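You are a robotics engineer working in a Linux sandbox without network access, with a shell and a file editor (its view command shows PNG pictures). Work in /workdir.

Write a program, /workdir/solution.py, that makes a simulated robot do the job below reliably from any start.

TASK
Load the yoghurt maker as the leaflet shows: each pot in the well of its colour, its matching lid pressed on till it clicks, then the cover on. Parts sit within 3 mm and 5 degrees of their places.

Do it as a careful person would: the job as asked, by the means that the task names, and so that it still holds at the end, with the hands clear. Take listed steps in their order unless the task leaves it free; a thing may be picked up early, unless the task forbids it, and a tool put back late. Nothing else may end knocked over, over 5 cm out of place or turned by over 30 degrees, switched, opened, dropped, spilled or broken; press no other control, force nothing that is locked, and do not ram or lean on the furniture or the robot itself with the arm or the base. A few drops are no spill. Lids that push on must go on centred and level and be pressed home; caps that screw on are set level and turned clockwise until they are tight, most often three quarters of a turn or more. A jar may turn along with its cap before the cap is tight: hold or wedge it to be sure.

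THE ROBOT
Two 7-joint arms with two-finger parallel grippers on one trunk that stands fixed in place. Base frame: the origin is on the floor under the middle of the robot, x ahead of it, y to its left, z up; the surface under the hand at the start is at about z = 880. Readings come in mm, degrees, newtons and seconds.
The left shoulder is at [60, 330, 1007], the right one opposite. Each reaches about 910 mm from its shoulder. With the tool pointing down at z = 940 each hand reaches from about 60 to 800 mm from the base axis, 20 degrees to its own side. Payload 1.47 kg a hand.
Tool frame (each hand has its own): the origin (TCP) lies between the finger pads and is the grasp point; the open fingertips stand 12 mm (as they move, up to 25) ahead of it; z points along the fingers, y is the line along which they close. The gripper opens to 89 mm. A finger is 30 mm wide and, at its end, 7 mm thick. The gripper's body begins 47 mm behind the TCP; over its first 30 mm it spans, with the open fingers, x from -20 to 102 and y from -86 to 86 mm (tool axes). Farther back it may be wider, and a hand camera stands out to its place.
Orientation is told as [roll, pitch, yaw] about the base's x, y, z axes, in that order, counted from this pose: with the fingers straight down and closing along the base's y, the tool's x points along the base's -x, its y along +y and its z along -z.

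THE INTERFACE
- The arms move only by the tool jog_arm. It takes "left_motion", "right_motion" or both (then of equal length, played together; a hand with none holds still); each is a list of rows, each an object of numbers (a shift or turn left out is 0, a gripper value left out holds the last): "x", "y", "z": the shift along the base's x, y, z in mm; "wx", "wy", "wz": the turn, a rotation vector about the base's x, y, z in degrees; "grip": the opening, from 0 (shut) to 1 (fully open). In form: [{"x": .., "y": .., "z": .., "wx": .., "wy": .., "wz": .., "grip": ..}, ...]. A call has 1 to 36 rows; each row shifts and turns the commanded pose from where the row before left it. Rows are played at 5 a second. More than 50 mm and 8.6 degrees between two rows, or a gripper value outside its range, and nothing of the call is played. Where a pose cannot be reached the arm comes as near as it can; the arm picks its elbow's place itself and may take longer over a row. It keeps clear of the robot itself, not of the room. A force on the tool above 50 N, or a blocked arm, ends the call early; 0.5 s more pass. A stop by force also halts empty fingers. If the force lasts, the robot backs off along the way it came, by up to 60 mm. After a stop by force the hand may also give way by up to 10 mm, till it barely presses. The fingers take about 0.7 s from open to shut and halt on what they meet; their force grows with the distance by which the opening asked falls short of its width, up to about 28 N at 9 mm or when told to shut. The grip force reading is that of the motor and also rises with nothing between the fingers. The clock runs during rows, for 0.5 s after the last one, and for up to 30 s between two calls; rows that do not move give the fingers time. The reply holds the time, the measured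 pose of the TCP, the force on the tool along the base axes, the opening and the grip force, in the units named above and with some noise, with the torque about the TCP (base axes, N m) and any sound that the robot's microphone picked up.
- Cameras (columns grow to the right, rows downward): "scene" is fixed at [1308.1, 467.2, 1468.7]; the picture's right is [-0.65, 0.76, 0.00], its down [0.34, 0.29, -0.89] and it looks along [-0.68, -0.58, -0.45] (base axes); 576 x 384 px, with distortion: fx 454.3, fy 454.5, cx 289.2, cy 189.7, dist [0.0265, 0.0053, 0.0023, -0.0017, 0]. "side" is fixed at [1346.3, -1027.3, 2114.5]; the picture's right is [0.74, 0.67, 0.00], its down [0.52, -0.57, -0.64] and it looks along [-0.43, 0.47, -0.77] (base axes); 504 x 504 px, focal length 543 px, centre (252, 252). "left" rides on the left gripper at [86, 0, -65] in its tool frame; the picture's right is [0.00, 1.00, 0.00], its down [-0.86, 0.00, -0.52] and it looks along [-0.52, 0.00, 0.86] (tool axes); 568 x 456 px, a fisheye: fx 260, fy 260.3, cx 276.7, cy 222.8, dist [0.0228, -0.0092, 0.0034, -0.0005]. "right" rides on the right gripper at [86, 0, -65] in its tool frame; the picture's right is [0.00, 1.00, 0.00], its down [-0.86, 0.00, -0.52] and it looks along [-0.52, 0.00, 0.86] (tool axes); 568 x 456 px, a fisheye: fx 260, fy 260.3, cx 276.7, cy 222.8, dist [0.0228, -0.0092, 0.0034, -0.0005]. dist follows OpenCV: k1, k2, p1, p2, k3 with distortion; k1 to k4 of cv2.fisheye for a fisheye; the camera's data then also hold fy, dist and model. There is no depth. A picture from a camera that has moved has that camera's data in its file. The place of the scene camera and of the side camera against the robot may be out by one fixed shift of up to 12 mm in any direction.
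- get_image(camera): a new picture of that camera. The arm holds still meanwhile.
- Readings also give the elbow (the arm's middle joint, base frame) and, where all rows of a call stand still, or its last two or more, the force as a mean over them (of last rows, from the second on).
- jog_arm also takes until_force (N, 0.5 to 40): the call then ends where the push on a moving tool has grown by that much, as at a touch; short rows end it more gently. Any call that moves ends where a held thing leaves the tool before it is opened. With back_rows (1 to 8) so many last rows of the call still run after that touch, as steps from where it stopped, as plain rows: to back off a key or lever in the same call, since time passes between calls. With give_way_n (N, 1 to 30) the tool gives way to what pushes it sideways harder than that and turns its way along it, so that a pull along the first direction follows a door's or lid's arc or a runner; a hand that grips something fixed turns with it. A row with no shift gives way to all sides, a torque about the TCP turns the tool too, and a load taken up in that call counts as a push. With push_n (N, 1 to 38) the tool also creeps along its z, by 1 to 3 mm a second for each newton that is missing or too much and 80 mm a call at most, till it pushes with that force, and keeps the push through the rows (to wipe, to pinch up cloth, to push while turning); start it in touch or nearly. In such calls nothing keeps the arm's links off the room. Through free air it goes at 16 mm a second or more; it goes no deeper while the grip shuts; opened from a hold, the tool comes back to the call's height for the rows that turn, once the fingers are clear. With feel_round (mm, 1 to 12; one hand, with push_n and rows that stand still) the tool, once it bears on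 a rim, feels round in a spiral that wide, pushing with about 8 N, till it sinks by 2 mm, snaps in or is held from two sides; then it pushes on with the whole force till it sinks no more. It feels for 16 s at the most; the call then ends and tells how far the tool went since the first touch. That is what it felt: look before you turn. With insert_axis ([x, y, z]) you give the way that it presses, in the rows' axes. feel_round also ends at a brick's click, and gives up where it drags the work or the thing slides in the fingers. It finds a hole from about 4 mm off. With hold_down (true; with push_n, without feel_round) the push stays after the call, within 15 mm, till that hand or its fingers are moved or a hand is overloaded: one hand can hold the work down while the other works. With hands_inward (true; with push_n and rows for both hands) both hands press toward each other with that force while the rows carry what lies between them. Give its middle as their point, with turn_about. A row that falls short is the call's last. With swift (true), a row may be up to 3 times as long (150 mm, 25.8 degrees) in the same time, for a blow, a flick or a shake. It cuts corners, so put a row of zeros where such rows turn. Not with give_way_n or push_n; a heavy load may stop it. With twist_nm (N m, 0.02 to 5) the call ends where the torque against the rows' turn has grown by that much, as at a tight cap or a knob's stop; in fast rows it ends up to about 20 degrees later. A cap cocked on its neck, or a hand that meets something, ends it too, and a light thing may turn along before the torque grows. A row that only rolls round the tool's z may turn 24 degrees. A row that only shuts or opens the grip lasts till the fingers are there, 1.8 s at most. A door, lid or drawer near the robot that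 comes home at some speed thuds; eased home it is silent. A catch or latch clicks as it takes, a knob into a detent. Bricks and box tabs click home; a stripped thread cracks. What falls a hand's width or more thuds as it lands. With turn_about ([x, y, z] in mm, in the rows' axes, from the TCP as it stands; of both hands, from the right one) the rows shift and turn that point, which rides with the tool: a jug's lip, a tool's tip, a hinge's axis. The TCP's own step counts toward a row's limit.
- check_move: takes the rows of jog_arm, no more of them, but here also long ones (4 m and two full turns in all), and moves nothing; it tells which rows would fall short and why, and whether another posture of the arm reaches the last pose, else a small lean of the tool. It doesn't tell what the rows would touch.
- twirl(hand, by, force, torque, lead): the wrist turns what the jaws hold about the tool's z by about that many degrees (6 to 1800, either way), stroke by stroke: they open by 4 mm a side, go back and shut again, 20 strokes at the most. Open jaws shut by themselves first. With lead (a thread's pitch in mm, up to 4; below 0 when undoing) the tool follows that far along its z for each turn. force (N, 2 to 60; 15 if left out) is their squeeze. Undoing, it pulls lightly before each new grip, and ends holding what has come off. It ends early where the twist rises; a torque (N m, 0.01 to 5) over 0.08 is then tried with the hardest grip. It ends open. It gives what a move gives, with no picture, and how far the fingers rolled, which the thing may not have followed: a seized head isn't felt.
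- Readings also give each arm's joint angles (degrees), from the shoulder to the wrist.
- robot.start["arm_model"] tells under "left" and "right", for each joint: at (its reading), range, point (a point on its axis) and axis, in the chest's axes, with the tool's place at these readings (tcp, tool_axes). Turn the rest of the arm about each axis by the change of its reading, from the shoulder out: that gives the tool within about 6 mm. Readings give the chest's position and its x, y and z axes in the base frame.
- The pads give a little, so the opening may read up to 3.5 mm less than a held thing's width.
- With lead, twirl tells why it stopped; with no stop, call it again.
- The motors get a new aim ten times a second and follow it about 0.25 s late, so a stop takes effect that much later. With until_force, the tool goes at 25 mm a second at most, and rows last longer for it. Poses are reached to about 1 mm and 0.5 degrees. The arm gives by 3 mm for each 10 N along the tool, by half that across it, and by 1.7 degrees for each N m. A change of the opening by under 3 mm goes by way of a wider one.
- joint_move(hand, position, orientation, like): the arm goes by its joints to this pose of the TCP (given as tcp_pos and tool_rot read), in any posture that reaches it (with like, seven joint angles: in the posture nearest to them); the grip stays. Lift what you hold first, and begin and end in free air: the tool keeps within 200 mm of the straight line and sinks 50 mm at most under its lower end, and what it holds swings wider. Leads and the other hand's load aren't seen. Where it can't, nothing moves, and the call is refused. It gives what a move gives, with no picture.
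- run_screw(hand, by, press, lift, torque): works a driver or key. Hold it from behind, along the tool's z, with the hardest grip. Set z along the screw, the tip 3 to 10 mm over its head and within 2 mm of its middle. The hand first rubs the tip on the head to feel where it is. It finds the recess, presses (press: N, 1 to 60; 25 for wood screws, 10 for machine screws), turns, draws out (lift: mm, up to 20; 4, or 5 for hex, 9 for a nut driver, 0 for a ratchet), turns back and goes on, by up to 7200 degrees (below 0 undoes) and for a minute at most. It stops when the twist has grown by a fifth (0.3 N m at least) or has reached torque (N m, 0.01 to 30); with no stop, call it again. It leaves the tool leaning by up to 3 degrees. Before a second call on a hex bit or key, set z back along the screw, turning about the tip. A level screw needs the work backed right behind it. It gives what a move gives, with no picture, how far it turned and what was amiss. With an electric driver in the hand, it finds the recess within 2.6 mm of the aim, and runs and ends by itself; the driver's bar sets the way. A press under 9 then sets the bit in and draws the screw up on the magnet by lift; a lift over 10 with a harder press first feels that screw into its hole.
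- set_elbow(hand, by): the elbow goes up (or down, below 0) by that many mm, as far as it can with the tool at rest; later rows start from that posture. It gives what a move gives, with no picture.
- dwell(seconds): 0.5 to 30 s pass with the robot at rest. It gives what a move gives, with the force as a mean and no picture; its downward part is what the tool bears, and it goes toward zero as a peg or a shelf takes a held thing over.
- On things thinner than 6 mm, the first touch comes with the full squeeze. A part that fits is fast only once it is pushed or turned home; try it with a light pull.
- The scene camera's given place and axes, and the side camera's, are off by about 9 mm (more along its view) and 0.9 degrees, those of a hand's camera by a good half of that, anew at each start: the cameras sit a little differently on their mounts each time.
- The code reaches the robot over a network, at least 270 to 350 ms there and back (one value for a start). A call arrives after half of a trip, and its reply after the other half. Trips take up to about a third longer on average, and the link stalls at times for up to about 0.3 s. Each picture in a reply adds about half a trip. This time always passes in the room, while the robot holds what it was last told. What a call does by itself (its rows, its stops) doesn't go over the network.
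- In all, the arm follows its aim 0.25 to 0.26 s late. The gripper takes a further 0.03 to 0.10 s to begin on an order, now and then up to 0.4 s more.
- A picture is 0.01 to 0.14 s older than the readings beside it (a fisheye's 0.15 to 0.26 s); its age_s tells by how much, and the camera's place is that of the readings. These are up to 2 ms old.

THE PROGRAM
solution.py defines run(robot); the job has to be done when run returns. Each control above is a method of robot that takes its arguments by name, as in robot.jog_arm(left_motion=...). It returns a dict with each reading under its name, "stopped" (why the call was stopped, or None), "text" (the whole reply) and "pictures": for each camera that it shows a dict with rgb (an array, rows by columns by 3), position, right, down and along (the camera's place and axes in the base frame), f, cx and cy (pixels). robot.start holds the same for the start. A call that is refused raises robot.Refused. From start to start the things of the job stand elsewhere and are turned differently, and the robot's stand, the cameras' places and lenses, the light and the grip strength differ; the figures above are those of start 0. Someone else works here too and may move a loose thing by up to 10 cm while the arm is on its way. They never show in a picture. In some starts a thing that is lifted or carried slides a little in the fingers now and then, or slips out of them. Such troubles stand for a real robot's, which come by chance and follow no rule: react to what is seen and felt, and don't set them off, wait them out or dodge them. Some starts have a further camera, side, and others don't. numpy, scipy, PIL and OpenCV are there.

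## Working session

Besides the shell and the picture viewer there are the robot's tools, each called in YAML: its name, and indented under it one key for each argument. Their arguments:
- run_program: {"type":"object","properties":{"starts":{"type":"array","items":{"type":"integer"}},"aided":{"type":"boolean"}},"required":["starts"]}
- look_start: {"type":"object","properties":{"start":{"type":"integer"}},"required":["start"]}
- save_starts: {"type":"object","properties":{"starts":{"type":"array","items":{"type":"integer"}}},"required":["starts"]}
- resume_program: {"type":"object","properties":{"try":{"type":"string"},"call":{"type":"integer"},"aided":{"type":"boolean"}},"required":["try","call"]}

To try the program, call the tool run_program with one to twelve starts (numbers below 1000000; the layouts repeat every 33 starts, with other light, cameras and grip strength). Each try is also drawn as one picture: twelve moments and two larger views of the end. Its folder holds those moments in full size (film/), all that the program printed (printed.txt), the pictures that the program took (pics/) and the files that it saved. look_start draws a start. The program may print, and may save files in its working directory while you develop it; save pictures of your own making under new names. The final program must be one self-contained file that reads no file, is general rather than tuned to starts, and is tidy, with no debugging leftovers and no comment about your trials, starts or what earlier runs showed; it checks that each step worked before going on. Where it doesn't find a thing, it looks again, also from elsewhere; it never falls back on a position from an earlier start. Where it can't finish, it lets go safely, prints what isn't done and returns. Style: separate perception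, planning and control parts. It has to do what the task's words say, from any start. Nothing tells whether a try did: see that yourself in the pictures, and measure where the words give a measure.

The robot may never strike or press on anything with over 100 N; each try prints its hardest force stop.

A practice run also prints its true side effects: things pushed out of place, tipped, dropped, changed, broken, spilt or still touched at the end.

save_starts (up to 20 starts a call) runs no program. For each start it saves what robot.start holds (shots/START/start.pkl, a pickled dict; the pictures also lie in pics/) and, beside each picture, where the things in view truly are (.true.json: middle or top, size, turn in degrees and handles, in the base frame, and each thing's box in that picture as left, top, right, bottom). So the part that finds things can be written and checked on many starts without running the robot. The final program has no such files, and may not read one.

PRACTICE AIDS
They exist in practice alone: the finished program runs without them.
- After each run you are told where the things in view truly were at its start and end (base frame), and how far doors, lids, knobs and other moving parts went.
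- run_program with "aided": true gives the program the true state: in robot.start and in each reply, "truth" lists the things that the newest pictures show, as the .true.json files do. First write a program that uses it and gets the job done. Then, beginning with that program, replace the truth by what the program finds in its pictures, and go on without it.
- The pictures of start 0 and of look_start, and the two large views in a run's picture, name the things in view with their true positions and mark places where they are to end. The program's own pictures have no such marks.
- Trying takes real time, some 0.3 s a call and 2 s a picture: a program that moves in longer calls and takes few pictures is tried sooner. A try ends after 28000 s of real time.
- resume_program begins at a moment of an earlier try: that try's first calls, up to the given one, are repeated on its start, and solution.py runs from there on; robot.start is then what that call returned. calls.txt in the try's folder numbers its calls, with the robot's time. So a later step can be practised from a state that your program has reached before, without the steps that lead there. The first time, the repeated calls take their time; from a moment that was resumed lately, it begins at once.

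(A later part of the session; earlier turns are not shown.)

```bash
cd /workdir; ls; ls runs | tail -30; wc -l src/*.py; cat dev/mk.sh
```

```text
dev
pics
runs
shots
solution.py
src
start0
v
007_start12
007_start19
007_start27
007_start3
008_start0
009_start0
010_start12
010_start19
010_start2
010_start3
011_start34
011_start37
011_start38
011_start39
011_start40
011_start41
011_start42
011_start43
011_start44
011_start46
011_start47
011_start48
012_start34
012_start37
012_start38
012_start40
012_start41
012_start42
012_start43
012_start44
  120 src/p0_head.py
  343 src/p1_see.py
  300 src/p2_things.py
  274 src/p3_plan.py
  142 src/p4_move.py
  263 src/p5_job.py
 1442 total
#!/bin/bash
cd /workdir
if [ "$1" = final ]; then cat src/p*.py > solution.py; else cat src/p*.py dev/rec.py > solution.py; fi
python3 -m py_compile solution.py && rm -rf __pycache__; python3 -m pyflakes solution.py 2>/dev/null; wc -l solution.py
```

```bash
cd /workdir; cat src/p0_head.py src/p1_see.py
```

```text
"""Load a yoghurt maker: six pots into their wells, six lids pressed on, then the cover.

Lengths are in mm, angles in degrees, forces in N; poses are in the robot's base frame.
"""
import colorsys
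import copy
from contextlib import suppress
from dataclasses import astuple, dataclass, field, replace
from itertools import product

import cv2
import numpy as np
from scipy import ndimage
from scipy.optimize import least_squares, linear_sum_assignment
from scipy.spatial import ConvexHull
from scipy.spatial.transform import Rotation

# ======================================================================================
# The things and the robot
# ======================================================================================

LEAFLET_GROUPS = (("yellow", "red", "white"), ("brown", "blue", "green"))
COLOURS = LEAFLET_GROUPS[0] + LEAFLET_GROUPS[1]

BENCH_GUESS = 880.0
BOARD_THICKNESS = 9.0
WORK_AREA = (220.0, 860.0, -720.0, 440.0)      # x from, x to, y from, y to
MAKER_AREA = (350.0, 780.0, -520.0, 100.0)
HANDOVER_AREA = (300.0, 460.0, -170.0, 170.0)  # both hands reach here with the fingers straight down

# The maker; heights count from the bench.
MAKER_RADIUS, RIM_INNER_RADIUS, RIM_HEIGHT = 112.0, 106.7, 50.0
DECK_HEIGHT, WELL_FLOOR_HEIGHT = 44.0, 24.0
WELL_CIRCLE, RING_RADIUS, WELL_RADIUS = 72.0, 35.3, 30.0
LID_SEAT = 61.0  # from a pot's foot to the lower edge of its closed lid

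UP = np.array([0.0, 0.0, 1.0])
FINGERS_DOWN = np.diag([-1.0, 1.0, -1.0])
FULL_OPENING = 88.9


def turn(vector):
    """Rotation matrix of a rotation vector in degrees."""
    return Rotation.from_rotvec(np.array(vector, float), degrees=True).as_matrix()


def turn_vector(matrix):
    return Rotation.from_matrix(matrix).as_rotvec(degrees=True)


def heading(angle):
    """Level unit vector(s) at an angle from the base's x."""
    a = np.radians(angle)
    return np.stack([np.cos(a), np.sin(a), np.zeros_like(a)], -1)


def bearing(vector):
    return float(np.degrees(np.arctan2(vector[1], vector[0])))


def level_distance(a, b):
    return float(np.hypot(a[0] - b[0], a[1] - b[1]))


def tilt_of(axis):
    return float(np.degrees(np.arccos(np.clip(axis[2], -1.0, 1.0))))


def tilt_to(axis):
    """The smallest rotation that takes the vertical to an axis."""
    hinge = np.cross(UP, axis)
    return turn(hinge / max(np.linalg.norm(hinge), 1e-9) * tilt_of(axis))


def fingertip_lead(gap):
    """How far the fingertips stand ahead of the TCP: the fingers swing on 55 mm links."""
    return float(np.sqrt(55.0 ** 2 - (gap / 2 - 9.0) ** 2) - 30.0)


@dataclass
class Pose:
    pos: np.ndarray
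    rot: np.ndarray = field(default_factory=lambda: np.eye(3))

    def apply(self, points):
        return np.asarray(points, float) @ self.rot.T + self.pos

    def __mul__(self, other):
        return Pose(self.apply(other.pos), self.rot @ other.rot)

    def inverse(self):
        return Pose(-self.pos @ self.rot, self.rot.T)

    def shifted(self, by):
        return Pose(self.pos + by, self.rot)

    def raised(self, by):
        return self.shifted(UP * by)

    def at_height(self, z):
        return self.raised(z - self.pos[2])

    def is_near(self, other, distance, angle):
        return (np.linalg.norm(self.pos - other.pos) < distance
                and np.linalg.norm(turn_vector(self.rot @ other.rot.T)) < angle)

    @property
    def axis(self):
        return self.rot[:, 2]


@dataclass(frozen=True)
class Column:
    """An upright cylinder: the room that a thing takes up."""
    x: float
    y: float
    radius: float
    bottom: float
    top: float


# ======================================================================================
# Perception
# ======================================================================================

CAMERA_ON_TOOL = Pose(np.array([86.3, 0.0, -65.3]), turn([0.0, -31.27, 0.0]) @ turn(UP * 90.0))
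FAIR_FIT = 0.45     # the least share of an outline that must lie on edges
SURE_FIT = 0.6      # the same for calibrating a camera
WEAK_FIT = 0.3      # the same where a part shows just where it was expected
WORST_COLOUR = 3.5  # the most by which a colour may mismatch
ALL, NEAR, FAR = 0, 1, -1  # the arc of a circle that shows as an edge, as the camera sees it


class Outline:
    """The circular edges of a thing, as points with outward normals in its own frame."""

    def __init__(self, circles):
        points, normals, arcs = [], [], []
        for x, y, z, radius, arc in circles:
            count = 96 if radius > 60 else 40
            out = heading(np.arange(count) * 360.0 / count)
            points.append(np.array([x, y, z]) + radius * out)
            normals.append(out)
            arcs.append(np.full(count, arc))
        self.points, self.normals = np.concatenate(points), np.concatenate(normals)
        self.arcs = np.concatenate(arcs)
        self.top = float(self.points[:, 2].max())

    def thinned(self, count):
        outline, every = copy.copy(self), max(len(self.points) // count, 1)
        outline.points, outline.normals, outline.arcs = self.points[::every], self.normals[::every], self.arcs[::every]
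        return outline


def round_outline(*circles):
    return Outline([(0.0, 0.0, z, radius, arc) for z, radius, arc in circles])


def arc_shows(arc, facing):
    """facing: cosine between a wall's normal and the way to the camera."""
    return (arc == ALL) | ((arc == NEAR) & (facing > 0.15)) | ((arc == FAR) & (facing < 0.0))


class View:
    """A picture of a hand's fisheye camera, with the camera's place and the tool's."""

    def __init__(self, picture, gap, mount):
        self.picture, self.gap = picture, gap
        self.smooth = cv2.GaussianBlur(np.asarray(picture["rgb"], np.float32), (0, 0), 0.7)
        self.focal = np.array([picture["f"], picture.get("fy", picture["f"])], float)
        self.centre = np.array([picture["cx"], picture["cy"]], float)
        self.distortion = np.asarray(picture.get("dist", np.zeros(4)), float)
        u, _, vt = np.linalg.svd(np.array([picture[k] for k in ("right", "down", "along")], float).T)
        self.told = Pose(np.array(picture["position"], float), u @ vt)
        self.tool = self.told * CAMERA_ON_TOOL.inverse()
        self.camera = self.mounted(mount).camera
        self.open = self._open_pixels()

    def mounted(self, mount):
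        """This view with the camera shifted and turned on its mount."""
        view = copy.copy(self)
        view.camera = self.told * Pose(np.asarray(mount[:3], float), turn(mount[3:]))
        return view

    def project(self, points):
        q = (np.asarray(points, float) - self.camera.pos) @ self.camera.rot
        off_axis = np.maximum(np.hypot(q[..., 0], q[..., 1]), 1e-9)
        angle = np.arctan2(off_axis, q[..., 2])
        a2, k = angle ** 2, self.distortion
        bent = angle * (1 + a2 * (k[0] + a2 * (k[1] + a2 * (k[2] + a2 * k[3]))))
        return q[..., :2] * (bent / off_axis)[..., None] * self.focal + self.centre

    def _open_pixels(self):
        """1 where the picture shows the room, 0 on the gripper and outside the lens."""
        rows, cols = self.smooth.shape[:2]
        v, u = np.mgrid[:rows, :cols]
        mask = (np.hypot(u - self.centre[0], v - self.centre[1]) < 1.08 * self.focal[0]).astype(np.uint8)
        mask[v > self.centre[1] + 0.58 * self.focal[1]] = 0
        tip, inner = fingertip_lead(self.gap), self.gap / 2
        for side in (-1, 1):
            for sections in (((tip + 1, 8), (tip - 45, 20)), ((tip - 45, 30), (-62, 70))):
                corners = [(x, side * (inner + y), z) for z, thickness in sections
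                           for x in (-16, 0, 16) for y in (-0.5, thickness)]
                hull = cv2.convexHull(np.round(self.project(self.tool.apply(corners))).astype(np.int32))
                cv2.fillConvexPoly(mask, hull, 0)
        mask[[0, -1]] = mask[:, [0, -1]] = 0
        return cv2.erode(mask, np.ones((3, 3), np.uint8))

    @staticmethod
    def sample(image, pixels, method=cv2.INTER_LINEAR):
        grid = np.asarray(pixels, np.float32)
        if grid.ndim == 3:
            return cv2.remap(image, grid, None, method)
        return cv2.remap(image, grid[None], None, method)[0]

    def shows(self, points, blockers=()):
        """Which points are in the open part of the picture and behind none of the columns."""
        seen = self.sample(self.open, self.project(points), cv2.INTER_NEAREST) > 0
        rays = self.camera.pos - points
        rise = np.maximum(rays[..., 2], 1e-6)
        for column in blockers:
            offset = np.array([column.x, column.y]) - points[..., :2]
            first = np.maximum((column.bottom - points[..., 2]) / rise, 0.0)
            last = (column.top - points[..., 2]) / rise
            along = (offset * rays[..., :2]).sum(-1) / np.maximum((rays[..., :2] ** 2).sum(-1), 1e-6)
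            miss = np.linalg.norm(offset - rays[..., :2] * np.clip(along, first, last)[..., None], axis=-1)
            seen &= (last <= first) | (miss > column.radius)
        return seen

    def facing(self, points, normals):
        rays = self.camera.pos - points
        return (rays * normals).sum(-1) / np.linalg.norm(rays, axis=-1)

    def colour_at(self, points, blockers=()):
        """Median colour of the points that show, or None."""
        seen = self.shows(points, blockers) if len(points) else np.zeros(0, bool)
        if seen.sum() < 5:
            return None
        return np.median(self.sample(self.smooth, self.project(points[seen])), axis=0)


class Grid:
    """A level raster over a box (x0, x1, y0, y1): x grows along a row, y from row to row."""

    def __init__(self, box, step):
        self.step = step
        self.x = np.arange(box[0], box[1] + step / 2, step, dtype=np.float32)
        self.y = np.arange(box[2], box[3] + step / 2, step, dtype=np.float32)

    def points(self, z):
        x, y = np.meshgrid(self.x, self.y)
        return np.stack([x, y, np.full_like(x, z)], -1)


def widened(box, by):
    return box[0] - by, box[1] + by, box[2] - by, box[3] + by


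def box_round(point, reach):
    return widened((point[0], point[0], point[1], point[1]), reach)


class EdgeMap:
    """A view laid flat on a level plane, as the strength of its edges in each direction."""

    DIRECTIONS = 16

    def __init__(self, view, box, z, step=2.0):
        self.view, self.z, self.grid = view, z, Grid(box, step)
        points = self.grid.points(z)
        pixels = view.project(points)
        flat = view.sample(view.smooth, pixels)
        rays = view.camera.pos - points
        steep = rays[..., 2] > 0.42 * np.linalg.norm(rays, axis=-1)
        self.open = (view.sample(view.open, pixels, cv2.INTER_NEAREST) * steep).astype(np.float32)
        flat = cv2.GaussianBlur(flat, (0, 0), 0.7)
        gx, gy = (cv2.Sobel(flat, cv2.CV_32F, *order, scale=1 / 8) for order in ((1, 0), (0, 1)))
        xx, xy, yy = (gx * gx).sum(-1), (gx * gy).sum(-1), (gy * gy).sum(-1)
        self.strength = []
        for c, s, _ in heading(np.arange(self.DIRECTIONS) * 180.0 / self.DIRECTIONS).tolist():
            across = np.sqrt(np.maximum(c * c * xx + 2 * c * s * xy + s * s * yy, 0))
            along = np.sqrt(np.maximum(s * s * xx - 2 * c * s * xy + c * c * yy, 0))
            self.strength.append(self.open * np.maximum(across - 1.5 * along, 0) / (across + 6.0))

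    def match(self, outline, grid, z, yaw=0.0):
        """For an upright outline at each place of the grid: edge evidence, and the share that shows."""
        eye, size = self.view.camera.pos, (len(grid.x), len(grid.y))
        spin = turn(UP * yaw)
        evidence, shown, expected = (np.zeros(size[::-1], np.float32) for _ in range(3))
        distance = np.linalg.norm(eye - grid.points(z + outline.top / 2), axis=-1).astype(np.float32)
        for point, normal, arc in zip(outline.points @ spin.T, (outline.normals @ spin.T).tolist(), outline.arcs):
            dx, dy = np.float32(eye[0] - point[0]) - grid.x, np.float32(eye[1] - point[1]) - grid.y[:, None]
            due = arc_shows(arc, (dx * normal[0] + dy * normal[1]) / distance).astype(np.float32)
            scale = (eye[2] - self.z) / (eye[2] - z - point[2])
            origin = eye[:2] + (np.array([grid.x[0], grid.y[0]]) + point[:2] - eye[:2]) * scale
            shift = (origin - [self.grid.x[0], self.grid.y[0]]) / self.grid.step
            zoom = scale * grid.step / self.grid.step
            warp = np.array([[zoom, 0, shift[0]], [0, zoom, shift[1]]])
            direction = int(round(bearing(normal) / 180.0 * self.DIRECTIONS)) % self.DIRECTIONS
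            flags = cv2.INTER_LINEAR | cv2.WARP_INVERSE_MAP
            evidence += due * cv2.warpAffine(self.strength[direction], warp, size, flags=flags)
            shown += due * cv2.warpAffine(self.open, warp, size, flags=flags)
            expected += due
        return evidence / np.maximum(shown, 0.6 * expected + 1e-6), shown / np.maximum(expected, 1)


def match_all(maps, outline, grid, levels, yaw=0.0):
    """For each level, the mean edge evidence over the maps that show the outline."""
    total = weight = count = 0.0
    for edge_map in maps:
        evidence, share = np.stack([edge_map.match(outline, grid, z, yaw) for z in levels], 1)
        counts = np.clip((share - 0.3) / 0.5, 0, 1)
        total, weight, count = total + evidence * counts, weight + counts, count + 1
    return total / np.maximum(weight, min(count, 1.5))


def peaks(score, grid, count, spacing):
    """The highest local maxima of a score, as (score, x, y)."""
    size = 2 * int(spacing / grid.step) + 1
    rows, cols = np.nonzero((score == ndimage.maximum_filter(score, size)) & (score > 0))
    found = [(float(score[r, c]), float(grid.x[c]), float(grid.y[r])) for r, c in zip(rows, cols)]
    return sorted(found, reverse=True)[:count]


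@dataclass
class Edges:
    """Edge pixels found near an outline in one view."""
    points: np.ndarray
    pixels: np.ndarray
    normals: np.ndarray
    sought: int

    def misses(self, view, pose):
        return ((view.project(pose.apply(self.points)) - self.pixels) * self.normals).sum(-1)


def find_edges(view, outline, pose, window, blockers=()):
    """Look for the strongest edge across each point of an outline, within a window in pixels."""
    points, normals = pose.apply(outline.points), outline.normals @ pose.rot.T
    used = arc_shows(outline.arcs, view.facing(points, normals)) & view.shows(points, blockers)
    if not used.any():
        return Edges(np.zeros((0, 3)), np.zeros((0, 2)), np.zeros((0, 2)), 0)
    points, normals = points[used], normals[used]
    pixels = view.project(points)
    along = view.project(points + 0.1 * np.cross(pose.axis, normals)) - pixels
    along /= np.linalg.norm(along, axis=1, keepdims=True)
    across = along[:, ::-1] * [1, -1]
    steps = np.arange(-window - 2, window + 2.01, 0.5)
    line = pixels[:, None] + across[:, None] * steps[:, None]
    left, middle, right = (view.sample(view.smooth, line + k * along[:, None]) for k in (-1, 0, 1))
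    slope = ndimage.gaussian_filter1d((left + middle + right) / 3, 1.2, axis=1, order=1) * 2
    strength = np.linalg.norm(slope, axis=-1)
    askew = np.linalg.norm(right - left, axis=-1) / 2
    peak = np.zeros(strength.shape, bool)
    peak[:, 3:-3] = ((strength[:, 3:-3] >= strength[:, 2:-4]) & (strength[:, 3:-3] > strength[:, 4:-2]))
    peak &= (strength > 1.5) & (strength > 1.7 * askew)
    best = np.argmax(peak * np.sqrt(strength) * np.exp(-0.5 * (steps / window) ** 2), axis=1)
    rows = np.nonzero(peak[np.arange(len(best)), best])[0]
    before, at, after = (strength[rows, best[rows] + k] for k in (-1, 0, 1))
    offset = steps[best[rows]] + 0.25 * (before - after) / (before - 2 * at + after)
    return Edges(outline.points[used][rows], pixels[rows] + across[rows] * offset[:, None],
                 across[rows], int(used.sum()))


def fit_outline(outline, model, spread, windows, blockers=(), start=None):
    """Fit parameters so that an outline lies on the pictures' edges.

    model(parameters) gives a list of (view, pose); spread is how far each parameter is
    expected to stray from zero. Returns the parameters and the share of the outline that
    has an edge on it.
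    """
    spread = np.asarray(spread, float)
    values = np.zeros(len(spread)) if start is None else np.asarray(start, float)
    for window in windows:
        found = [find_edges(view, outline, pose, window, blockers) for view, pose in model(values)]
        for _ in range(3):
            def misses(v):
                return np.concatenate([e.misses(*placed) for e, placed in zip(found, model(v))])
            miss = misses(values)
            slopes = np.stack([(misses(values + 0.01 * unit) - miss) / 0.01 for unit in np.eye(len(values))], 1)
            weighted = slopes.T / (1 + (miss / (0.35 * window)) ** 2) ** 2
            values = values - np.linalg.solve(weighted @ slopes + np.diag(spread ** -2.0),
                                              weighted @ miss + values / spread ** 2)
    hits = sought = 0
    for view, pose in model(values):
        edges = find_edges(view, outline, pose, 2.0, blockers)
        hits, sought = hits + int((np.abs(edges.misses(view, pose)) < 1.2).sum()), sought + edges.sought
    return values, hits / max(sought, 30)


# ---- the maker

RIM = [(0.0, 0.0, RIM_HEIGHT, MAKER_RADIUS, FAR), (0.0, 0.0, RIM_HEIGHT, RIM_INNER_RADIUS, ALL),
       (0.0, 0.0, DECK_HEIGHT, RIM_INNER_RADIUS, FAR)]
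WELL_OFFSETS = WELL_CIRCLE * heading(np.arange(6) * 60.0)
RINGS = [(x, y, DECK_HEIGHT, RING_RADIUS, ALL) for x, y, _ in WELL_OFFSETS]
WELL_MOUTHS = [(x, y, DECK_HEIGHT, WELL_RADIUS, ALL) for x, y, _ in WELL_OFFSETS]
RIM_OUTLINE, WELLS_OUTLINE = Outline(RIM).thinned(140), Outline(RINGS + WELL_MOUTHS).thinned(160)
MAKER_OUTLINE, MAKER_ALL_EDGES = Outline(RIM + RINGS), Outline(RIM + RINGS + WELL_MOUTHS)


def moved_on_bench(pose, dx, dy, spin, dz=0.0):
    return Pose(pose.pos + [dx, dy, dz], turn(UP * spin) @ pose.rot)


def search_maker(views, box, bench):
    """The place where a rim with six rings in it shows best; its yaw is told within a sixth of a turn."""
    maps = [EdgeMap(view, widened(box, 130), bench + DECK_HEIGHT) for view in views]
    grid, options = Grid(box, 3.0), []
    for _, x, y in peaks(match_all(maps, RIM_OUTLINE, grid, [bench])[0], grid, 4, 30):
        near = Grid(box_round((x, y), 12), 2.0)
        for yaw in np.arange(0.0, 60.0, 3.0):
            score = match_all(maps, WELLS_OUTLINE, near, [bench], yaw)[0]
            options += [(*peak, yaw) for peak in peaks(score, near, 1, 30)]
    if not options:
        return None
    _, x, y, yaw = max(options)
    return Pose(np.array([x, y, bench]), turn(UP * yaw))


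def fit_maker(views, guess, blockers=(), height_spread=0.5):
    def model(v):
        return [(view, moved_on_bench(guess, *v)) for view in views]
    spread = (10, 10, 5, height_spread)
    rough, _ = fit_outline(MAKER_ALL_EDGES, model, spread, (4, 3, 2), blockers)
    values, quality = fit_outline(MAKER_OUTLINE, model, spread, (2, 1.5), blockers, rough)
    return moved_on_bench(guess, *values), quality


def sight_maker(view, maker):
    """Where the maker seems to be to a camera whose mount is not known yet."""
    edge_map = EdgeMap(view, box_round(maker.pos, 170), maker.pos[2] + DECK_HEIGHT, 1.5)
    grid, levels = Grid(box_round(maker.pos, 36), 1.5), maker.pos[2] + np.arange(-20.0, 21.0, 4.0)
    scores = match_all([edge_map], MAKER_ALL_EDGES.thinned(250), grid, levels, bearing(maker.rot[:, 0]))
    options = [(*peak, z) for z, score in zip(levels, scores) for peak in peaks(score, grid, 1, 30)]
    fits = [fit_maker([view], Pose(np.array(place), maker.rot), height_spread=6.0)
            for _, *place in sorted(options, reverse=True)[:3]]
    return max(fits, key=lambda fit: fit[1], default=(maker, 0.0))


def calibrate(views, maker, maker_spread):
    """Find how a camera sits on its mount from views of the maker; returns mount, maker and quality."""
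    sightings = []
    for view in views:
        pose, quality = sight_maker(view, maker)
        if quality > 0.5:
            sightings.append((view, pose, view.shows(pose.apply(MAKER_OUTLINE.points))))
    if len(sightings) < 2:
        return np.zeros(6), maker, 0.0
    spread = np.r_[5.0, 5.0, 8.0, 0.6, 0.6, 0.6, maker_spread]

    def model(v):
        return [(view.mounted(v[:6]), moved_on_bench(maker, *v[6:])) for view, _, _ in sightings]

    def misses(v):
        return np.concatenate([v / spread] + [
            (moved.project(place.apply(MAKER_OUTLINE.points[seen]))
             - view.project(pose.apply(MAKER_OUTLINE.points[seen]))).ravel() / 4
            for (moved, place), (view, pose, seen) in zip(model(v), sightings)])

    rough = least_squares(misses, np.zeros(10), loss="soft_l1").x
    values, quality = fit_outline(MAKER_OUTLINE, model, spread, (3, 2, 1.5, 1.5), start=rough)
    return values[:6], moved_on_bench(maker, *values[6:]), quality
```

```bash
cd /workdir; cat src/p2_things.py
```

```text
# ---- colours

HUES = {"red": (0.0, 8.0), "brown": (19.0, 7.0), "yellow": (50.0, 9.0), "green": (115.0, 25.0), "blue": (222.0, 25.0)}


def colour_mismatch(rgb, colour):
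    """How unlike a named colour an RGB value is; up to about 2 for a match."""
    if not colour:
        return 0.0
    if rgb is None:
        return 2.5
    hue, saturation, value = colorsys.rgb_to_hsv(*rgb)
    if colour == "white":
        return saturation / 0.1 + max(90.0 - value, 0.0) / 15.0
    centre, width = HUES[colour]
    off_hue = abs((hue * 360.0 - centre + 180.0) % 360.0 - 180.0)
    return off_hue / width + max(0.28 - saturation, 0.0) / 0.05 + max(40.0 - value, 0.0) / 6.0


def median_colour(colours):
    colours = [colour for colour in colours if colour is not None]
    return np.median(colours, axis=0) if colours else None


def well_colours(views, maker):
    """Each colour's well, as an offset in the maker's frame; None if the rings do not tell."""
    ring = (RING_RADIUS + WELL_RADIUS) / 2 * heading(np.arange(0.0, 360.0, 10.0)) + UP * DECK_HEIGHT
    seen = [median_colour(view.colour_at(maker.apply(ring + well)) for view in views) for well in WELL_OFFSETS]
    mismatch = np.array([[colour_mismatch(rgb, colour) for rgb in seen] for colour in COLOURS])
    rows, cols = linear_sum_assignment(mismatch)
    if mismatch[rows, cols].max() > WORST_COLOUR:
        return None
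    return {COLOURS[row]: WELL_OFFSETS[col] for row, col in zip(rows, cols)}


# ---- pots, lids and the cover

@dataclass(frozen=True, eq=False)
class Kind:
    """A sort of part. Heights count from its foot."""
    name: str
    bulk: tuple        # (radius, height) of the cylinders that it fills, the widest first, the tallest last
    grip_width: float
    tip_height: float  # where the fingertips end when it is gripped
    seat: float        # the foot's height over the bench when it is in place
    entry: float       # how far above its seat its way gets narrow
    perches: tuple     # the heights over the bench at which it may come to rest if it falls on the maker
    good_fit: float    # this share of its outline shows at a true fit only
    outline: Outline
    paint: Outline     # where its colour shows

    @property
    def radius(self):
        return self.bulk[0][0]

    @property
    def height(self):
        return self.bulk[-1][1]


POT = Kind(name="pot", bulk=((28.2, 72.0),), grip_width=56.0, tip_height=34.0,
           seat=WELL_FLOOR_HEIGHT, entry=20.0, perches=(WELL_FLOOR_HEIGHT, 34.0, DECK_HEIGHT), good_fit=0.8,
           outline=round_outline((67.0, 22.5, ALL), (52.0, 28.2, NEAR), (30.0, 28.2, NEAR)),
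           paint=round_outline(*[(z, 28.2, NEAR) for z in (35.0, 39.0, 43.0, 47.0)]))
LID = Kind(name="lid", bulk=((29.1, 16.3),), grip_width=58.0, tip_height=3.0,
           seat=WELL_FLOOR_HEIGHT + LID_SEAT, entry=11.0, perches=(DECK_HEIGHT, 88.0, 98.0), good_fit=0.8,
           outline=round_outline((16.3, 27.5, ALL), (0.0, 29.1, NEAR)),
           paint=round_outline((16.3, 20.0, ALL), (5.0, 29.1, NEAR), (10.0, 29.1, NEAR)))
COVER = Kind(name="cover", bulk=((105.5, 70.5), (17.0, 94.4)), grip_width=34.0, tip_height=74.0,
             seat=DECK_HEIGHT, entry=57.0, perches=(DECK_HEIGHT, 72.0, 101.0), good_fit=0.65,
             outline=round_outline((67.0, 105.5, FAR), (0.0, 105.5, NEAR), (0.0, 102.3, FAR),
                                   (94.4, 15.0, ALL), (70.5, 15.8, NEAR)),
             paint=round_outline((94.4, 8.0, ALL)))


def tipped(pose, dx, dy, dz, about_x, about_y, pivot):
    """A pose shifted, and tipped about a point at some height on its axis."""
    rot = tilt_to(turn([about_x, about_y, 0.0]) @ pose.axis)
    return Pose(pose.pos + [dx, dy, dz] + pivot * (pose.axis - rot[:, 2]), rot)


def fit_part(kind, views, guess, blockers=(), height_spread=4.0, tilt_spread=5.0, windows=(5, 3, 2, 1.5)):
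    def model(v):
        pose = tipped(guess, *v, 0.7 * kind.height)
        return [(view, pose) for view in views]
    spread = (6.0, 6.0, height_spread, tilt_spread, tilt_spread)
    values, quality = fit_outline(kind.outline, model, spread, windows, blockers)
    return model(values)[0][1], quality


def fit_resting(kind, views, guess, blockers, bench):
    """A fit in several views; a part that nearly stands flat on the bench or the board is taken to do so."""
    pose, quality = fit_part(kind, views, guess, blockers)
    level = bench + BOARD_THICKNESS * (pose.pos[2] > bench + BOARD_THICKNESS / 2)
    if tilt_of(pose.axis) > 5.5 or pose.pos[2] > level + 5.0:
        return pose, quality
    flat = Pose(pose.at_height(level).pos)
    return fit_part(kind, views, flat, blockers, height_spread=0.001, tilt_spread=0.001, windows=(3, 2, 1.5))


def best_fit(kind, views, guesses, blockers=(), **spreads):
    """The best fit from guesses in order of likelihood; after the first few, a good fit ends the search."""
    def merit(fit):
        return fit[1] - 0.3 * np.linalg.norm(fit[0].axis - guesses[0].axis)

    fits = []
    for guess in guesses:
        fits.append(fit_part(kind, views, guess, blockers, **spreads))
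        if len(fits) >= 7 and max(fits, key=merit)[1] > kind.good_fit:
            break
    return max(fits, key=merit)


def search_parts(kind, views, box, levels, count):
    """The places where an outline shows best, standing on one of the levels."""
    maps = (EdgeMap(view, widened(box, kind.radius + 50), levels[0] + 0.7 * kind.height) for view in views)
    grid = Grid(box, 3.0)
    scores = match_all(maps, kind.outline.thinned(60), grid, levels)
    found = []
    for score, x, y in peaks(scores.max(0), grid, count, 20):
        level = scores[:, np.searchsorted(grid.y, y), np.searchsorted(grid.x, x)].argmax()
        found.append((score, Pose(np.array([x, y, levels[level]]))))
    return found


def colour_of(kind, views, pose, blockers=()):
    points, normals = pose.apply(kind.paint.points), kind.paint.normals @ pose.rot.T
    return median_colour(view.colour_at(points[arc_shows(kind.paint.arcs, view.facing(points, normals) - 0.15)], blockers)
                         for view in views)


def bare_bench(views, bench):
    """Points of the hand-over area, and how far the plain bench reaches round each."""
    grid = Grid(widened(HANDOVER_AREA, 80), 2.0)
    points, slopes = grid.points(bench), []
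    for view in views:
        flat = np.log(cv2.GaussianBlur(view.sample(view.smooth, view.project(points)), (0, 0), 1.5) + 20)
        slope = np.sqrt(sum(cv2.Sobel(flat, cv2.CV_32F, *order, scale=1 / 8) ** 2 for order in ((1, 0), (0, 1))).sum(-1))
        slopes.append(np.ma.masked_array(slope, ~view.shows(points)))
    patches, _ = ndimage.label(np.ma.median(np.ma.stack(slopes), axis=0).filled(1.0) < 0.075)
    bare = patches == np.bincount(patches[patches > 0], minlength=2)[1:].argmax() + 1
    inner = np.s_[40:-40:5, 40:-40:5]
    return points[inner].reshape(-1, 3), grid.step * ndimage.distance_transform_edt(bare)[inner].ravel()


@dataclass(eq=False)
class Part:
    kind: Kind
    colour: str = ""
    pose: Pose = None
    clicked: bool = False
    placed: bool = False

    def __str__(self):
        return f"{self.colour} {self.kind.name}".strip()

    def columns(self):
        sway = np.sin(np.radians(tilt_of(self.pose.axis)))
        return [Column(*self.pose.apply(UP * height / 2)[:2], radius + sway * height / 2,
                       self.pose.pos[2], self.pose.pos[2] + height + sway * radius)
                for radius, height in self.kind.bulk]


def is_at(pose, goal):
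    return np.linalg.norm(pose.pos - goal.pos) < 3.0 and tilt_of(pose.axis) < 3.0


class Scene:
    """What is known of the maker and the parts."""

    def __init__(self, maker, wells):
        self.maker, self.wells = maker, wells
        self.cover = Part(COVER)
        self.parts = [Part(kind, colour) for kind in (POT, LID) for colour in COLOURS] + [self.cover]
        self.spots = self.bare_reach = None

    @property
    def bench(self):
        return float(self.maker.pos[2])

    def goal(self, part):
        return Pose(self.maker.apply(self.wells.get(part.colour, 0.0) + UP * part.kind.seat))

    def part_columns(self, without=()):
        return [column for part in self.parts if part.pose and part not in without for column in part.columns()]

    def columns(self, without=()):
        maker = Column(*self.maker.pos[:2], MAKER_RADIUS + 2.0, self.bench, self.bench + RIM_HEIGHT)
        return [maker] + self.part_columns(without)

    def missing(self, kind=None):
        return [part for part in self.parts if part.pose is None and kind in (None, part.kind)]

    def set_maker(self, maker):
        self.maker = maker
        for part in self.parts:
            if part.placed:
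                part.pose = self.goal(part)

    def track_maker(self, views):
        """Refit the maker near its last place; False if it does not show there. The cover is clear."""
        maker, quality = fit_maker(views, self.maker, self.part_columns(without=[self.cover]))
        if quality > FAIR_FIT:
            self.set_maker(maker.at_height(self.bench))
        return quality > FAIR_FIT

    def find_maker(self, views):
        """Track the maker, or else search for it and take the turn nearest to its last one."""
        if self.track_maker(views):
            return True
        found = search_maker(views, box_round(self.maker.pos, 150), self.bench)
        if found is None:
            return False
        spin = (bearing(found.rot[:, 0]) - bearing(self.maker.rot[:, 0]) + 30.0) % 60.0 - 30.0
        self.set_maker(moved_on_bench(self.maker, *(found.pos - self.maker.pos)[:2], spin))
        return self.track_maker(views)

    def find_parts(self, views):
        """Find the loose parts: where they last were, or else anywhere. Pots come first, for they hide lids."""
        for kind in (POT, LID, COVER):
            loose = [part for part in self.parts if part.kind is kind and not part.placed]
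            for part in loose:
                part.pose = part.pose and self._confirm(part, views, part.pose)
            if self.missing(kind):
                self._assign(self.missing(kind), self._on_bench(kind, views))
        self.spots, self.bare_reach = bare_bench(views, self.bench)

    def find_strays(self, views):
        """Look on the maker for missing parts; one that has fallen right into its place may stay."""
        for part in self.missing():
            self._assign([part], self._on_maker(part, views))
            if part.pose and is_at(part.pose, self.goal(part)):
                part.placed = part.clicked or part.kind is not LID

    def _confirm(self, part, views, guess):
        blockers = self.columns(without=[part] + self.under(part))
        pose, quality = fit_resting(part.kind, views, guess, blockers, self.bench)
        mismatch = colour_mismatch(colour_of(part.kind, views, pose, blockers), part.colour)
        return pose if quality > FAIR_FIT and mismatch < WORST_COLOUR else None

    def _on_bench(self, kind, views):
        """Likely parts of a kind on the bench or the board, as (evidence, pose, colour)."""
        columns, found = self.columns(), []
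        for score, guess in search_parts(kind, views, WORK_AREA, [self.bench, self.bench + BOARD_THICKNESS], 24):
            free = all(level_distance(guess.pos, (c.x, c.y)) > 0.75 * (c.radius + kind.radius) for c in columns)
            if free and score > 0.12 and len(found) < len(self.missing(kind)) + 3:
                pose, quality = fit_resting(kind, views, guess, columns, self.bench)
                if quality > FAIR_FIT:
                    found.append((score * quality, pose, colour_of(kind, views, pose, columns)))
        return found

    def _on_maker(self, part, views):
        """The same on the maker, where a part may well lie askew."""
        kind, blockers, found = part.kind, self.columns(without=self.under(part)), []
        levels = [self.bench + perch for perch in kind.perches]
        for _, guess in search_parts(kind, views, box_round(self.maker.pos, 130), levels, 10):
            askew = [tipped(guess, 0, 0, 0, *(15.0 * way[:2]), kind.height) for way in heading(np.arange(6) * 60.0)]
            pose, quality = best_fit(kind, views, [guess] + askew, blockers, height_spread=8.0, tilt_spread=10.0)
            if quality > 0.7 * kind.good_fit:
                found.append((quality, pose, colour_of(kind, views, pose, blockers)))
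        return found

    @staticmethod
    def _assign(parts, candidates):
        cost = np.zeros((len(parts), len(candidates)))
        for row, part in enumerate(parts):
            for col, (evidence, _, rgb) in enumerate(candidates):
                cost[row, col] = min(colour_mismatch(rgb, part.colour) - WORST_COLOUR, 0.0) * evidence
        for row, col in zip(*linear_sum_assignment(cost)):
            if cost[row, col] < 0.0:
                parts[row].pose = candidates[col][1]

    def sight(self, part, view, expected):
        """The part's pose, if it shows near where it is expected; one view cannot tell its height anew."""
        blockers = self.columns(without=[part] + self.under(part))
        guesses = [expected] + [expected.shifted(5.0 * way) for way in heading(np.arange(0.0, 360.0, 60.0))]
        tilt_spread = 0.1 + 0.15 * tilt_of(expected.axis)
        pose, quality = best_fit(part.kind, [view], guesses, blockers, height_spread=0.3, tilt_spread=tilt_spread)
        mismatch = colour_mismatch(colour_of(part.kind, [view], pose, blockers), part.colour)
        least = WEAK_FIT if level_distance(pose.pos, expected.pos) < 3.0 else FAIR_FIT
        return pose if quality > least and mismatch < WORST_COLOUR else None

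    def under(self, part):
        """The parts that this one comes to sit on or round."""
        if part.kind is COVER:
            return [other for other in self.parts if other.placed]
        return [other for other in self.parts if other.placed and other.colour == part.colour]


def sight_in_hand(kind, view, expected):
    """A held part's pose, allowing for a slide or a swing between the pads."""
    ahead, hinge, _ = view.tool.rot.T
    slips = sorted(product(np.arange(-9.0, kind.height - kind.tip_height, 3.0), (0, 4, -4), (0, 8, -8, 16, -16)),
                   key=lambda slip: abs(slip[0]) + 3.0 * abs(slip[1]) + 1.5 * abs(slip[2]))
    guesses = [tipped(expected, *(ahead * aside - UP * down), *(hinge * swing)[:2], kind.tip_height + 8.0)
               for down, aside, swing in slips]
    pose, quality = best_fit(kind, [view], guesses, tilt_spread=1.5, windows=(7, 4, 2, 1.5))
    return pose if quality > FAIR_FIT else None
```

```bash
cd /workdir; cat src/p3_plan.py
```

```text
# ======================================================================================
# Planning
# ======================================================================================

FINGER_PLAY = 11.0  # the fingers open this much wider than a part
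HOVER = 12.0        # the fingertips stop this far over a part for a last look


def tool_rotation(yaw, lean=(0.0, 0.0)):
    """Fingers down, leant by a rotation vector in the hand's own level axes, then turned by yaw."""
    return turn(UP * yaw) @ turn([lean[0], lean[1], 0.0]) @ FINGERS_DOWN


def spun(yaw):
    return Pose(np.zeros(3), turn(UP * yaw))


def yaw_and_lean(rot):
    upright = rot @ FINGERS_DOWN
    tilt = tilt_to(upright[:, 2])
    spin = tilt.T @ upright
    return bearing(spin[:, 0]), (turn_vector(tilt) @ spin)[:2]


@dataclass
class Shoulder:
    """What one arm can reach. Swing is the wrist's roll, counted from its end stop."""
    pos: np.ndarray

    SPAN, WRIST_BACK, WRIST_ASIDE = 648.8, 247.0, 76.0

    @property
    def side(self):
        return -np.sign(self.pos[1])

    def swing(self, pose):
        return (self.side * (bearing(pose.pos - self.pos) - yaw_and_lean(pose.rot)[0]) + 30.0) % 360.0 - 30.0

    def yaw_for(self, point, swing):
        return bearing(point - self.pos) - self.side * swing

    def tool_at(self, point, swing, lean=(0.0, 0.0)):
        point = np.asarray(point, float)
        return Pose(point, tool_rotation(self.yaw_for(point, swing), lean))

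    def station(self, distance, inward, z, swing):
        """A pose at some level distance from the shoulder, at an angle toward the robot's middle."""
        return self.tool_at(self.pos + distance * heading(self.side * inward), swing).at_height(z)

    def slack(self, pos, axis):
        """How much farther the arm could stretch with the tool at these places, pointing these ways."""
        arm = pos - self.WRIST_BACK * axis - self.pos
        along = (arm * axis).sum(-1)
        aside = np.linalg.norm(arm - along[..., None] * axis, axis=-1)
        return self.SPAN - np.hypot(along, aside - self.WRIST_ASIDE)

    def drawn_in(self, point, distance):
        """The point, brought to within a level distance of the shoulder."""
        offset = (point - self.pos) * [1, 1, 0]
        return point - offset * max(0.0, 1.0 - distance / np.linalg.norm(offset))

    def route(self, start, end, step, turn_step=8.0):
        """Poses along a straight line, turning the way round that avoids the wrist's end stop."""
        ends = [np.r_[pose.pos, self.yaw_for(pose.pos, self.swing(pose)), yaw_and_lean(pose.rot)[1]]
                for pose in (start, end)]
        change = ends[1] - ends[0]
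        turning = abs(change[3]) + np.linalg.norm(change[4:])
        count = int(np.ceil(max(np.linalg.norm(change[:3]) / step, turning / turn_step, 1.0)))
        return [Pose(v[:3], tool_rotation(v[3], v[4:])) for v in np.linspace(*ends, count + 1)[1:]]


def gripper_points(gap, lead):
    """Points on the outside of the fingers, links, body and camera, in the tool frame."""
    fingers = [(x, side * (gap / 2 + share * (7.0 + 0.43 * back)), lead - back)
               for back in (0, 7, 14, 22, 30, 38, 48, 60) for x in (-15, -7, 0, 7, 15)
               for side in (-1, 1) for share in (0.0, 1.0) if share or abs(x) == 15]
    links = [(x, y, -47) for x in (-20, 20) for y in (-86, -65, -40, 0, 40, 65, 86)]
    body = [(x, y, -77) for x in (-40, 40) for y in (-50, 0, 50)]
    camera = [(x, y, -47) for x in (50, 70, 87, 104) for y in (-20, 0, 20)]
    return np.array(fingers + links + body + camera, float)


def part_points(kind):
    """Points on the underside of a part, in its own frame."""
    count = int(kind.radius / 2)
    return np.concatenate([share * kind.radius * heading(np.arange(count) * 360.0 / count) for share in (0.6, 1.0)])


@dataclass
class Hold:
    """How the tool sits on a part, but for a turn about the part's axis."""
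    kind: Kind
    tool: Pose

    PINCH = 6.0  # the part's axis crosses the pads this far behind the fingertips

    @classmethod
    def planned(cls, kind, pitch):
        rot = tool_rotation(0.0, (0.0, pitch))
        height = kind.tip_height - cls.PINCH * rot[2, 2] + 15.0 * abs(rot[0, 2])
        return cls(kind, Pose(UP * height - (fingertip_lead(kind.grip_width) - cls.PINCH) * rot[:, 2], rot))

    @classmethod
    def seen(cls, kind, part, tool):
        tool = part.inverse() * tool
        return cls(kind, spun(-yaw_and_lean(tool.rot)[0]) * tool)

    def tool_on(self, part, yaw):
        return part * spun(yaw) * self.tool

    def part_in(self, tool):
        part = tool * self.tool.inverse()
        return Pose(part.pos, tilt_to(part.axis))

    def points(self, loaded):
        """The open gripper, with the part if loaded, in the tool frame."""
        hand = gripper_points(self.kind.grip_width + FINGER_PLAY, fingertip_lead(self.kind.grip_width))
        return np.concatenate([hand, self.tool.inverse().apply(part_points(self.kind))]) if loaded else hand


@dataclass
class Room:
    """What is in the way. Beyond the fence, which runs round the job's things, nothing is known."""
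    columns: list
    bench: float
    cruise: float
    fence: np.ndarray

    def gaps(self, points):
        """How far each point is beside each column, and above it."""
        x, y, radius, _, top = np.array([astuple(column) for column in self.columns]).T
        return np.hypot(points[..., :1] - x, points[..., 1:2] - y) - radius, points[..., 2:] - top

    def clearance(self, points):
        beside, above = self.gaps(points)
        return np.maximum(beside, above).min((-1, -2))

    def lift_to_pass(self, points, margin=10.0, berth=12.0):
        """How far these points must rise to pass over all that is near."""
        beside, above = self.gaps(points)
        over_things = np.where(beside < berth, margin - above, -np.inf).max((-1, -2))
        return np.maximum(over_things, self.cruise - points[..., 2].min(-1))

    def trespass(self, points):
        return (points[..., :2] @ self.fence[:, :2].T + self.fence[:, 2]).max((-1, -2))


def transit(shoulder, start, end, points, room, step):
    """Poses from start to end that rise just as far as needed to clear all things."""
    level = [start] + shoulder.route(start, end, step)
    heights = np.array([pose.pos[2] for pose in level])
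    needed = heights + room.lift_to_pass(np.array([pose.apply(points) for pose in level]))
    heights = np.maximum(heights, ndimage.maximum_filter1d(needed, 3))
    for first in range(len(level)):
        for last in range(first + 2, len(level)):
            span = slice(first, last + 1)
            heights[span] = np.maximum(heights[span], np.linspace(heights[first], heights[last], last - first + 1))
    return [pose.at_height(z) for pose, z in zip(level, heights)]


@dataclass
class Stance:
    """How the hand stands at a part: its yaw, and how far over the part it waits."""
    cost: float
    yaw: float
    rise: float

    def tool(self, hold, part, height):
        return hold.tool_on(part, self.yaw).shifted(part.axis * height)

    def hover(self, hold, part):
        return self.tool(hold, part, self.rise)


def best_stance(shoulder, hold, part, room, barred=()):
    """The stance that leaves the gripper most room and reach; barred are yaws that have failed."""
    swings = np.arange(25.0, 261.0, 3.0)
    yaws = shoulder.yaw_for(part.pos, swings)
    tools = [hold.tool_on(part, yaw) for yaw in yaws]
    hand, load = (np.array([tool.apply(points) for tool in tools]) for points in (hold.points(False), hold.points(True)))
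    clearance = room.clearance(hand)
    rise = np.maximum(room.lift_to_pass(load), HOVER + hold.kind.height - hold.kind.tip_height)
    slack = shoulder.slack(np.array([tool.pos for tool in tools]) + rise[:, None] * part.axis,
                           np.array([tool.axis for tool in tools]))
    cost = (4.0 * np.maximum(1.0 - clearance / 10.0, 0) ** 2 + 4.0 * np.maximum(1.0 - slack / 25.0, 0) ** 2
            + np.maximum(room.trespass(hand) / 45.0, 0) ** 2 + np.maximum(40.0 - swings, 0) / 40.0 + swings / 400.0)
    cost[(clearance < 1.0) | (slack < 3.0) | (hand[..., 2].min(-1) < room.bench + 1.5)] = np.inf
    for yaw in barred:
        cost += 3.0 * np.cos(np.radians(yaws - yaw)) ** 4
    best = int(np.argmin(cost))
    return Stance(float(cost[best]), float(yaws[best]), float(rise[best]))


@dataclass
class Move:
    """A way for one arm to take a part to its place, or to a spot on the bench to be taken anew."""
    cost: float
    hand: str
    hold: Hold
    stance: Stance
    spot: Pose = None


def cheapest(moves):
    return min(moves, key=lambda move: move.cost)


class Planner:
    """Chooses the order of the parts, and the arm and the grasp for each."""

    EASY = 3.0  # a move that costs no more than this needs no second thought

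    def __init__(self, scene, shoulders):
        self.scene, self.shoulders = scene, shoulders
        self.failed_yaws = {part: [] for part in scene.parts}
        self.fence_posts = np.array([shoulder.pos[:2] for shoulder in shoulders.values()])

    def steps(self):
        """The parts of each step of the leaflet; within a step, the far wells come first."""
        def reach(part):
            return level_distance(self.scene.goal(part).pos, self.shoulders["right"].pos)

        parts = sorted(self.scene.parts, key=reach, reverse=True)
        return [[part for part in parts if part.kind is kind and part.colour in group]
                for kind in (POT, LID) for group in LEAFLET_GROUPS] + [[self.scene.cover]]

    def next_move(self, parts):
        """The first of the parts that can be gripped where it is, with its move; or None."""
        moves = ((part, self.choose(part)) for part in parts if part.pose)
        return next(((part, move) for part, move in moves if move.cost < np.inf), None)

    def room(self, without=()):
        """Travel is higher than any loose pot or lid, wherever someone may have put it."""
        scene, ring = self.scene, heading(np.arange(0.0, 360.0, 30.0))[:, :2]
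        hull = ConvexHull(np.concatenate([self.fence_posts] + [(c.x, c.y) + c.radius * ring for c in scene.columns()]))
        self.fence_posts = hull.points[hull.vertices]
        tops = [part.pose.pos[2] + part.kind.height for part in scene.parts
                if part.pose and not part.placed and part.kind is not COVER and part not in without]
        return Room(scene.columns(without), scene.bench, max(tops + [scene.bench + 35.0]) + 10.0, hull.equations)

    def free_spot(self, room):
        """The place in the hand-over area with most bare bench round it, or None."""
        beside, _ = room.gaps(self.scene.spots)
        space = np.minimum(np.minimum(self.scene.bare_reach + 30.0, beside.min(-1)), 110.0)
        best = np.argmax(space - 0.02 * np.linalg.norm(self.scene.spots - self.scene.spots.mean(0), axis=1))
        return Pose(self.scene.spots[best].astype(float)) if space[best] > 65.0 else None

    def choose(self, part):
        """Straight to its place if that is easy, or else by way of a spot where either hand grips it well."""
        room, goal, barred = self.room(without=[part]), self.scene.goal(part), self.failed_yaws[part]

        def best_move(start, end, lean_cost, barred_yaws):
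            return cheapest(self._move(hand, part.kind, start, end, room, lean_cost, barred_yaws) for hand in self.shoulders)

        direct = best_move(part.pose, goal, 1.0, barred)
        spot = self.free_spot(room) if direct.cost > self.EASY and part.kind is not COVER else None
        if spot is None:
            return direct
        first = best_move(part.pose, spot, 0.3, barred)
        return cheapest([direct, replace(first, spot=spot, cost=first.cost + best_move(spot, goal, 1.0, ()).cost + 1.0)])

    def _move(self, hand, kind, start, goal, room, lean_cost, barred):
        shoulder, moves = self.shoulders[hand], []
        for pitch in sorted(np.arange(-32.0, 33.0, 4.0), key=abs):
            cost = lean_cost * (pitch / 10.0) ** 2
            if moves and cost > cheapest(moves).cost:
                break
            hold = Hold.planned(kind, pitch)
            stance = best_stance(shoulder, hold, start, room, barred)
            if stance.cost < np.inf:
                cost += best_stance(shoulder, hold, goal, room).cost
            moves.append(Move(cost + stance.cost, hand, hold, stance))
        return cheapest(moves)
```

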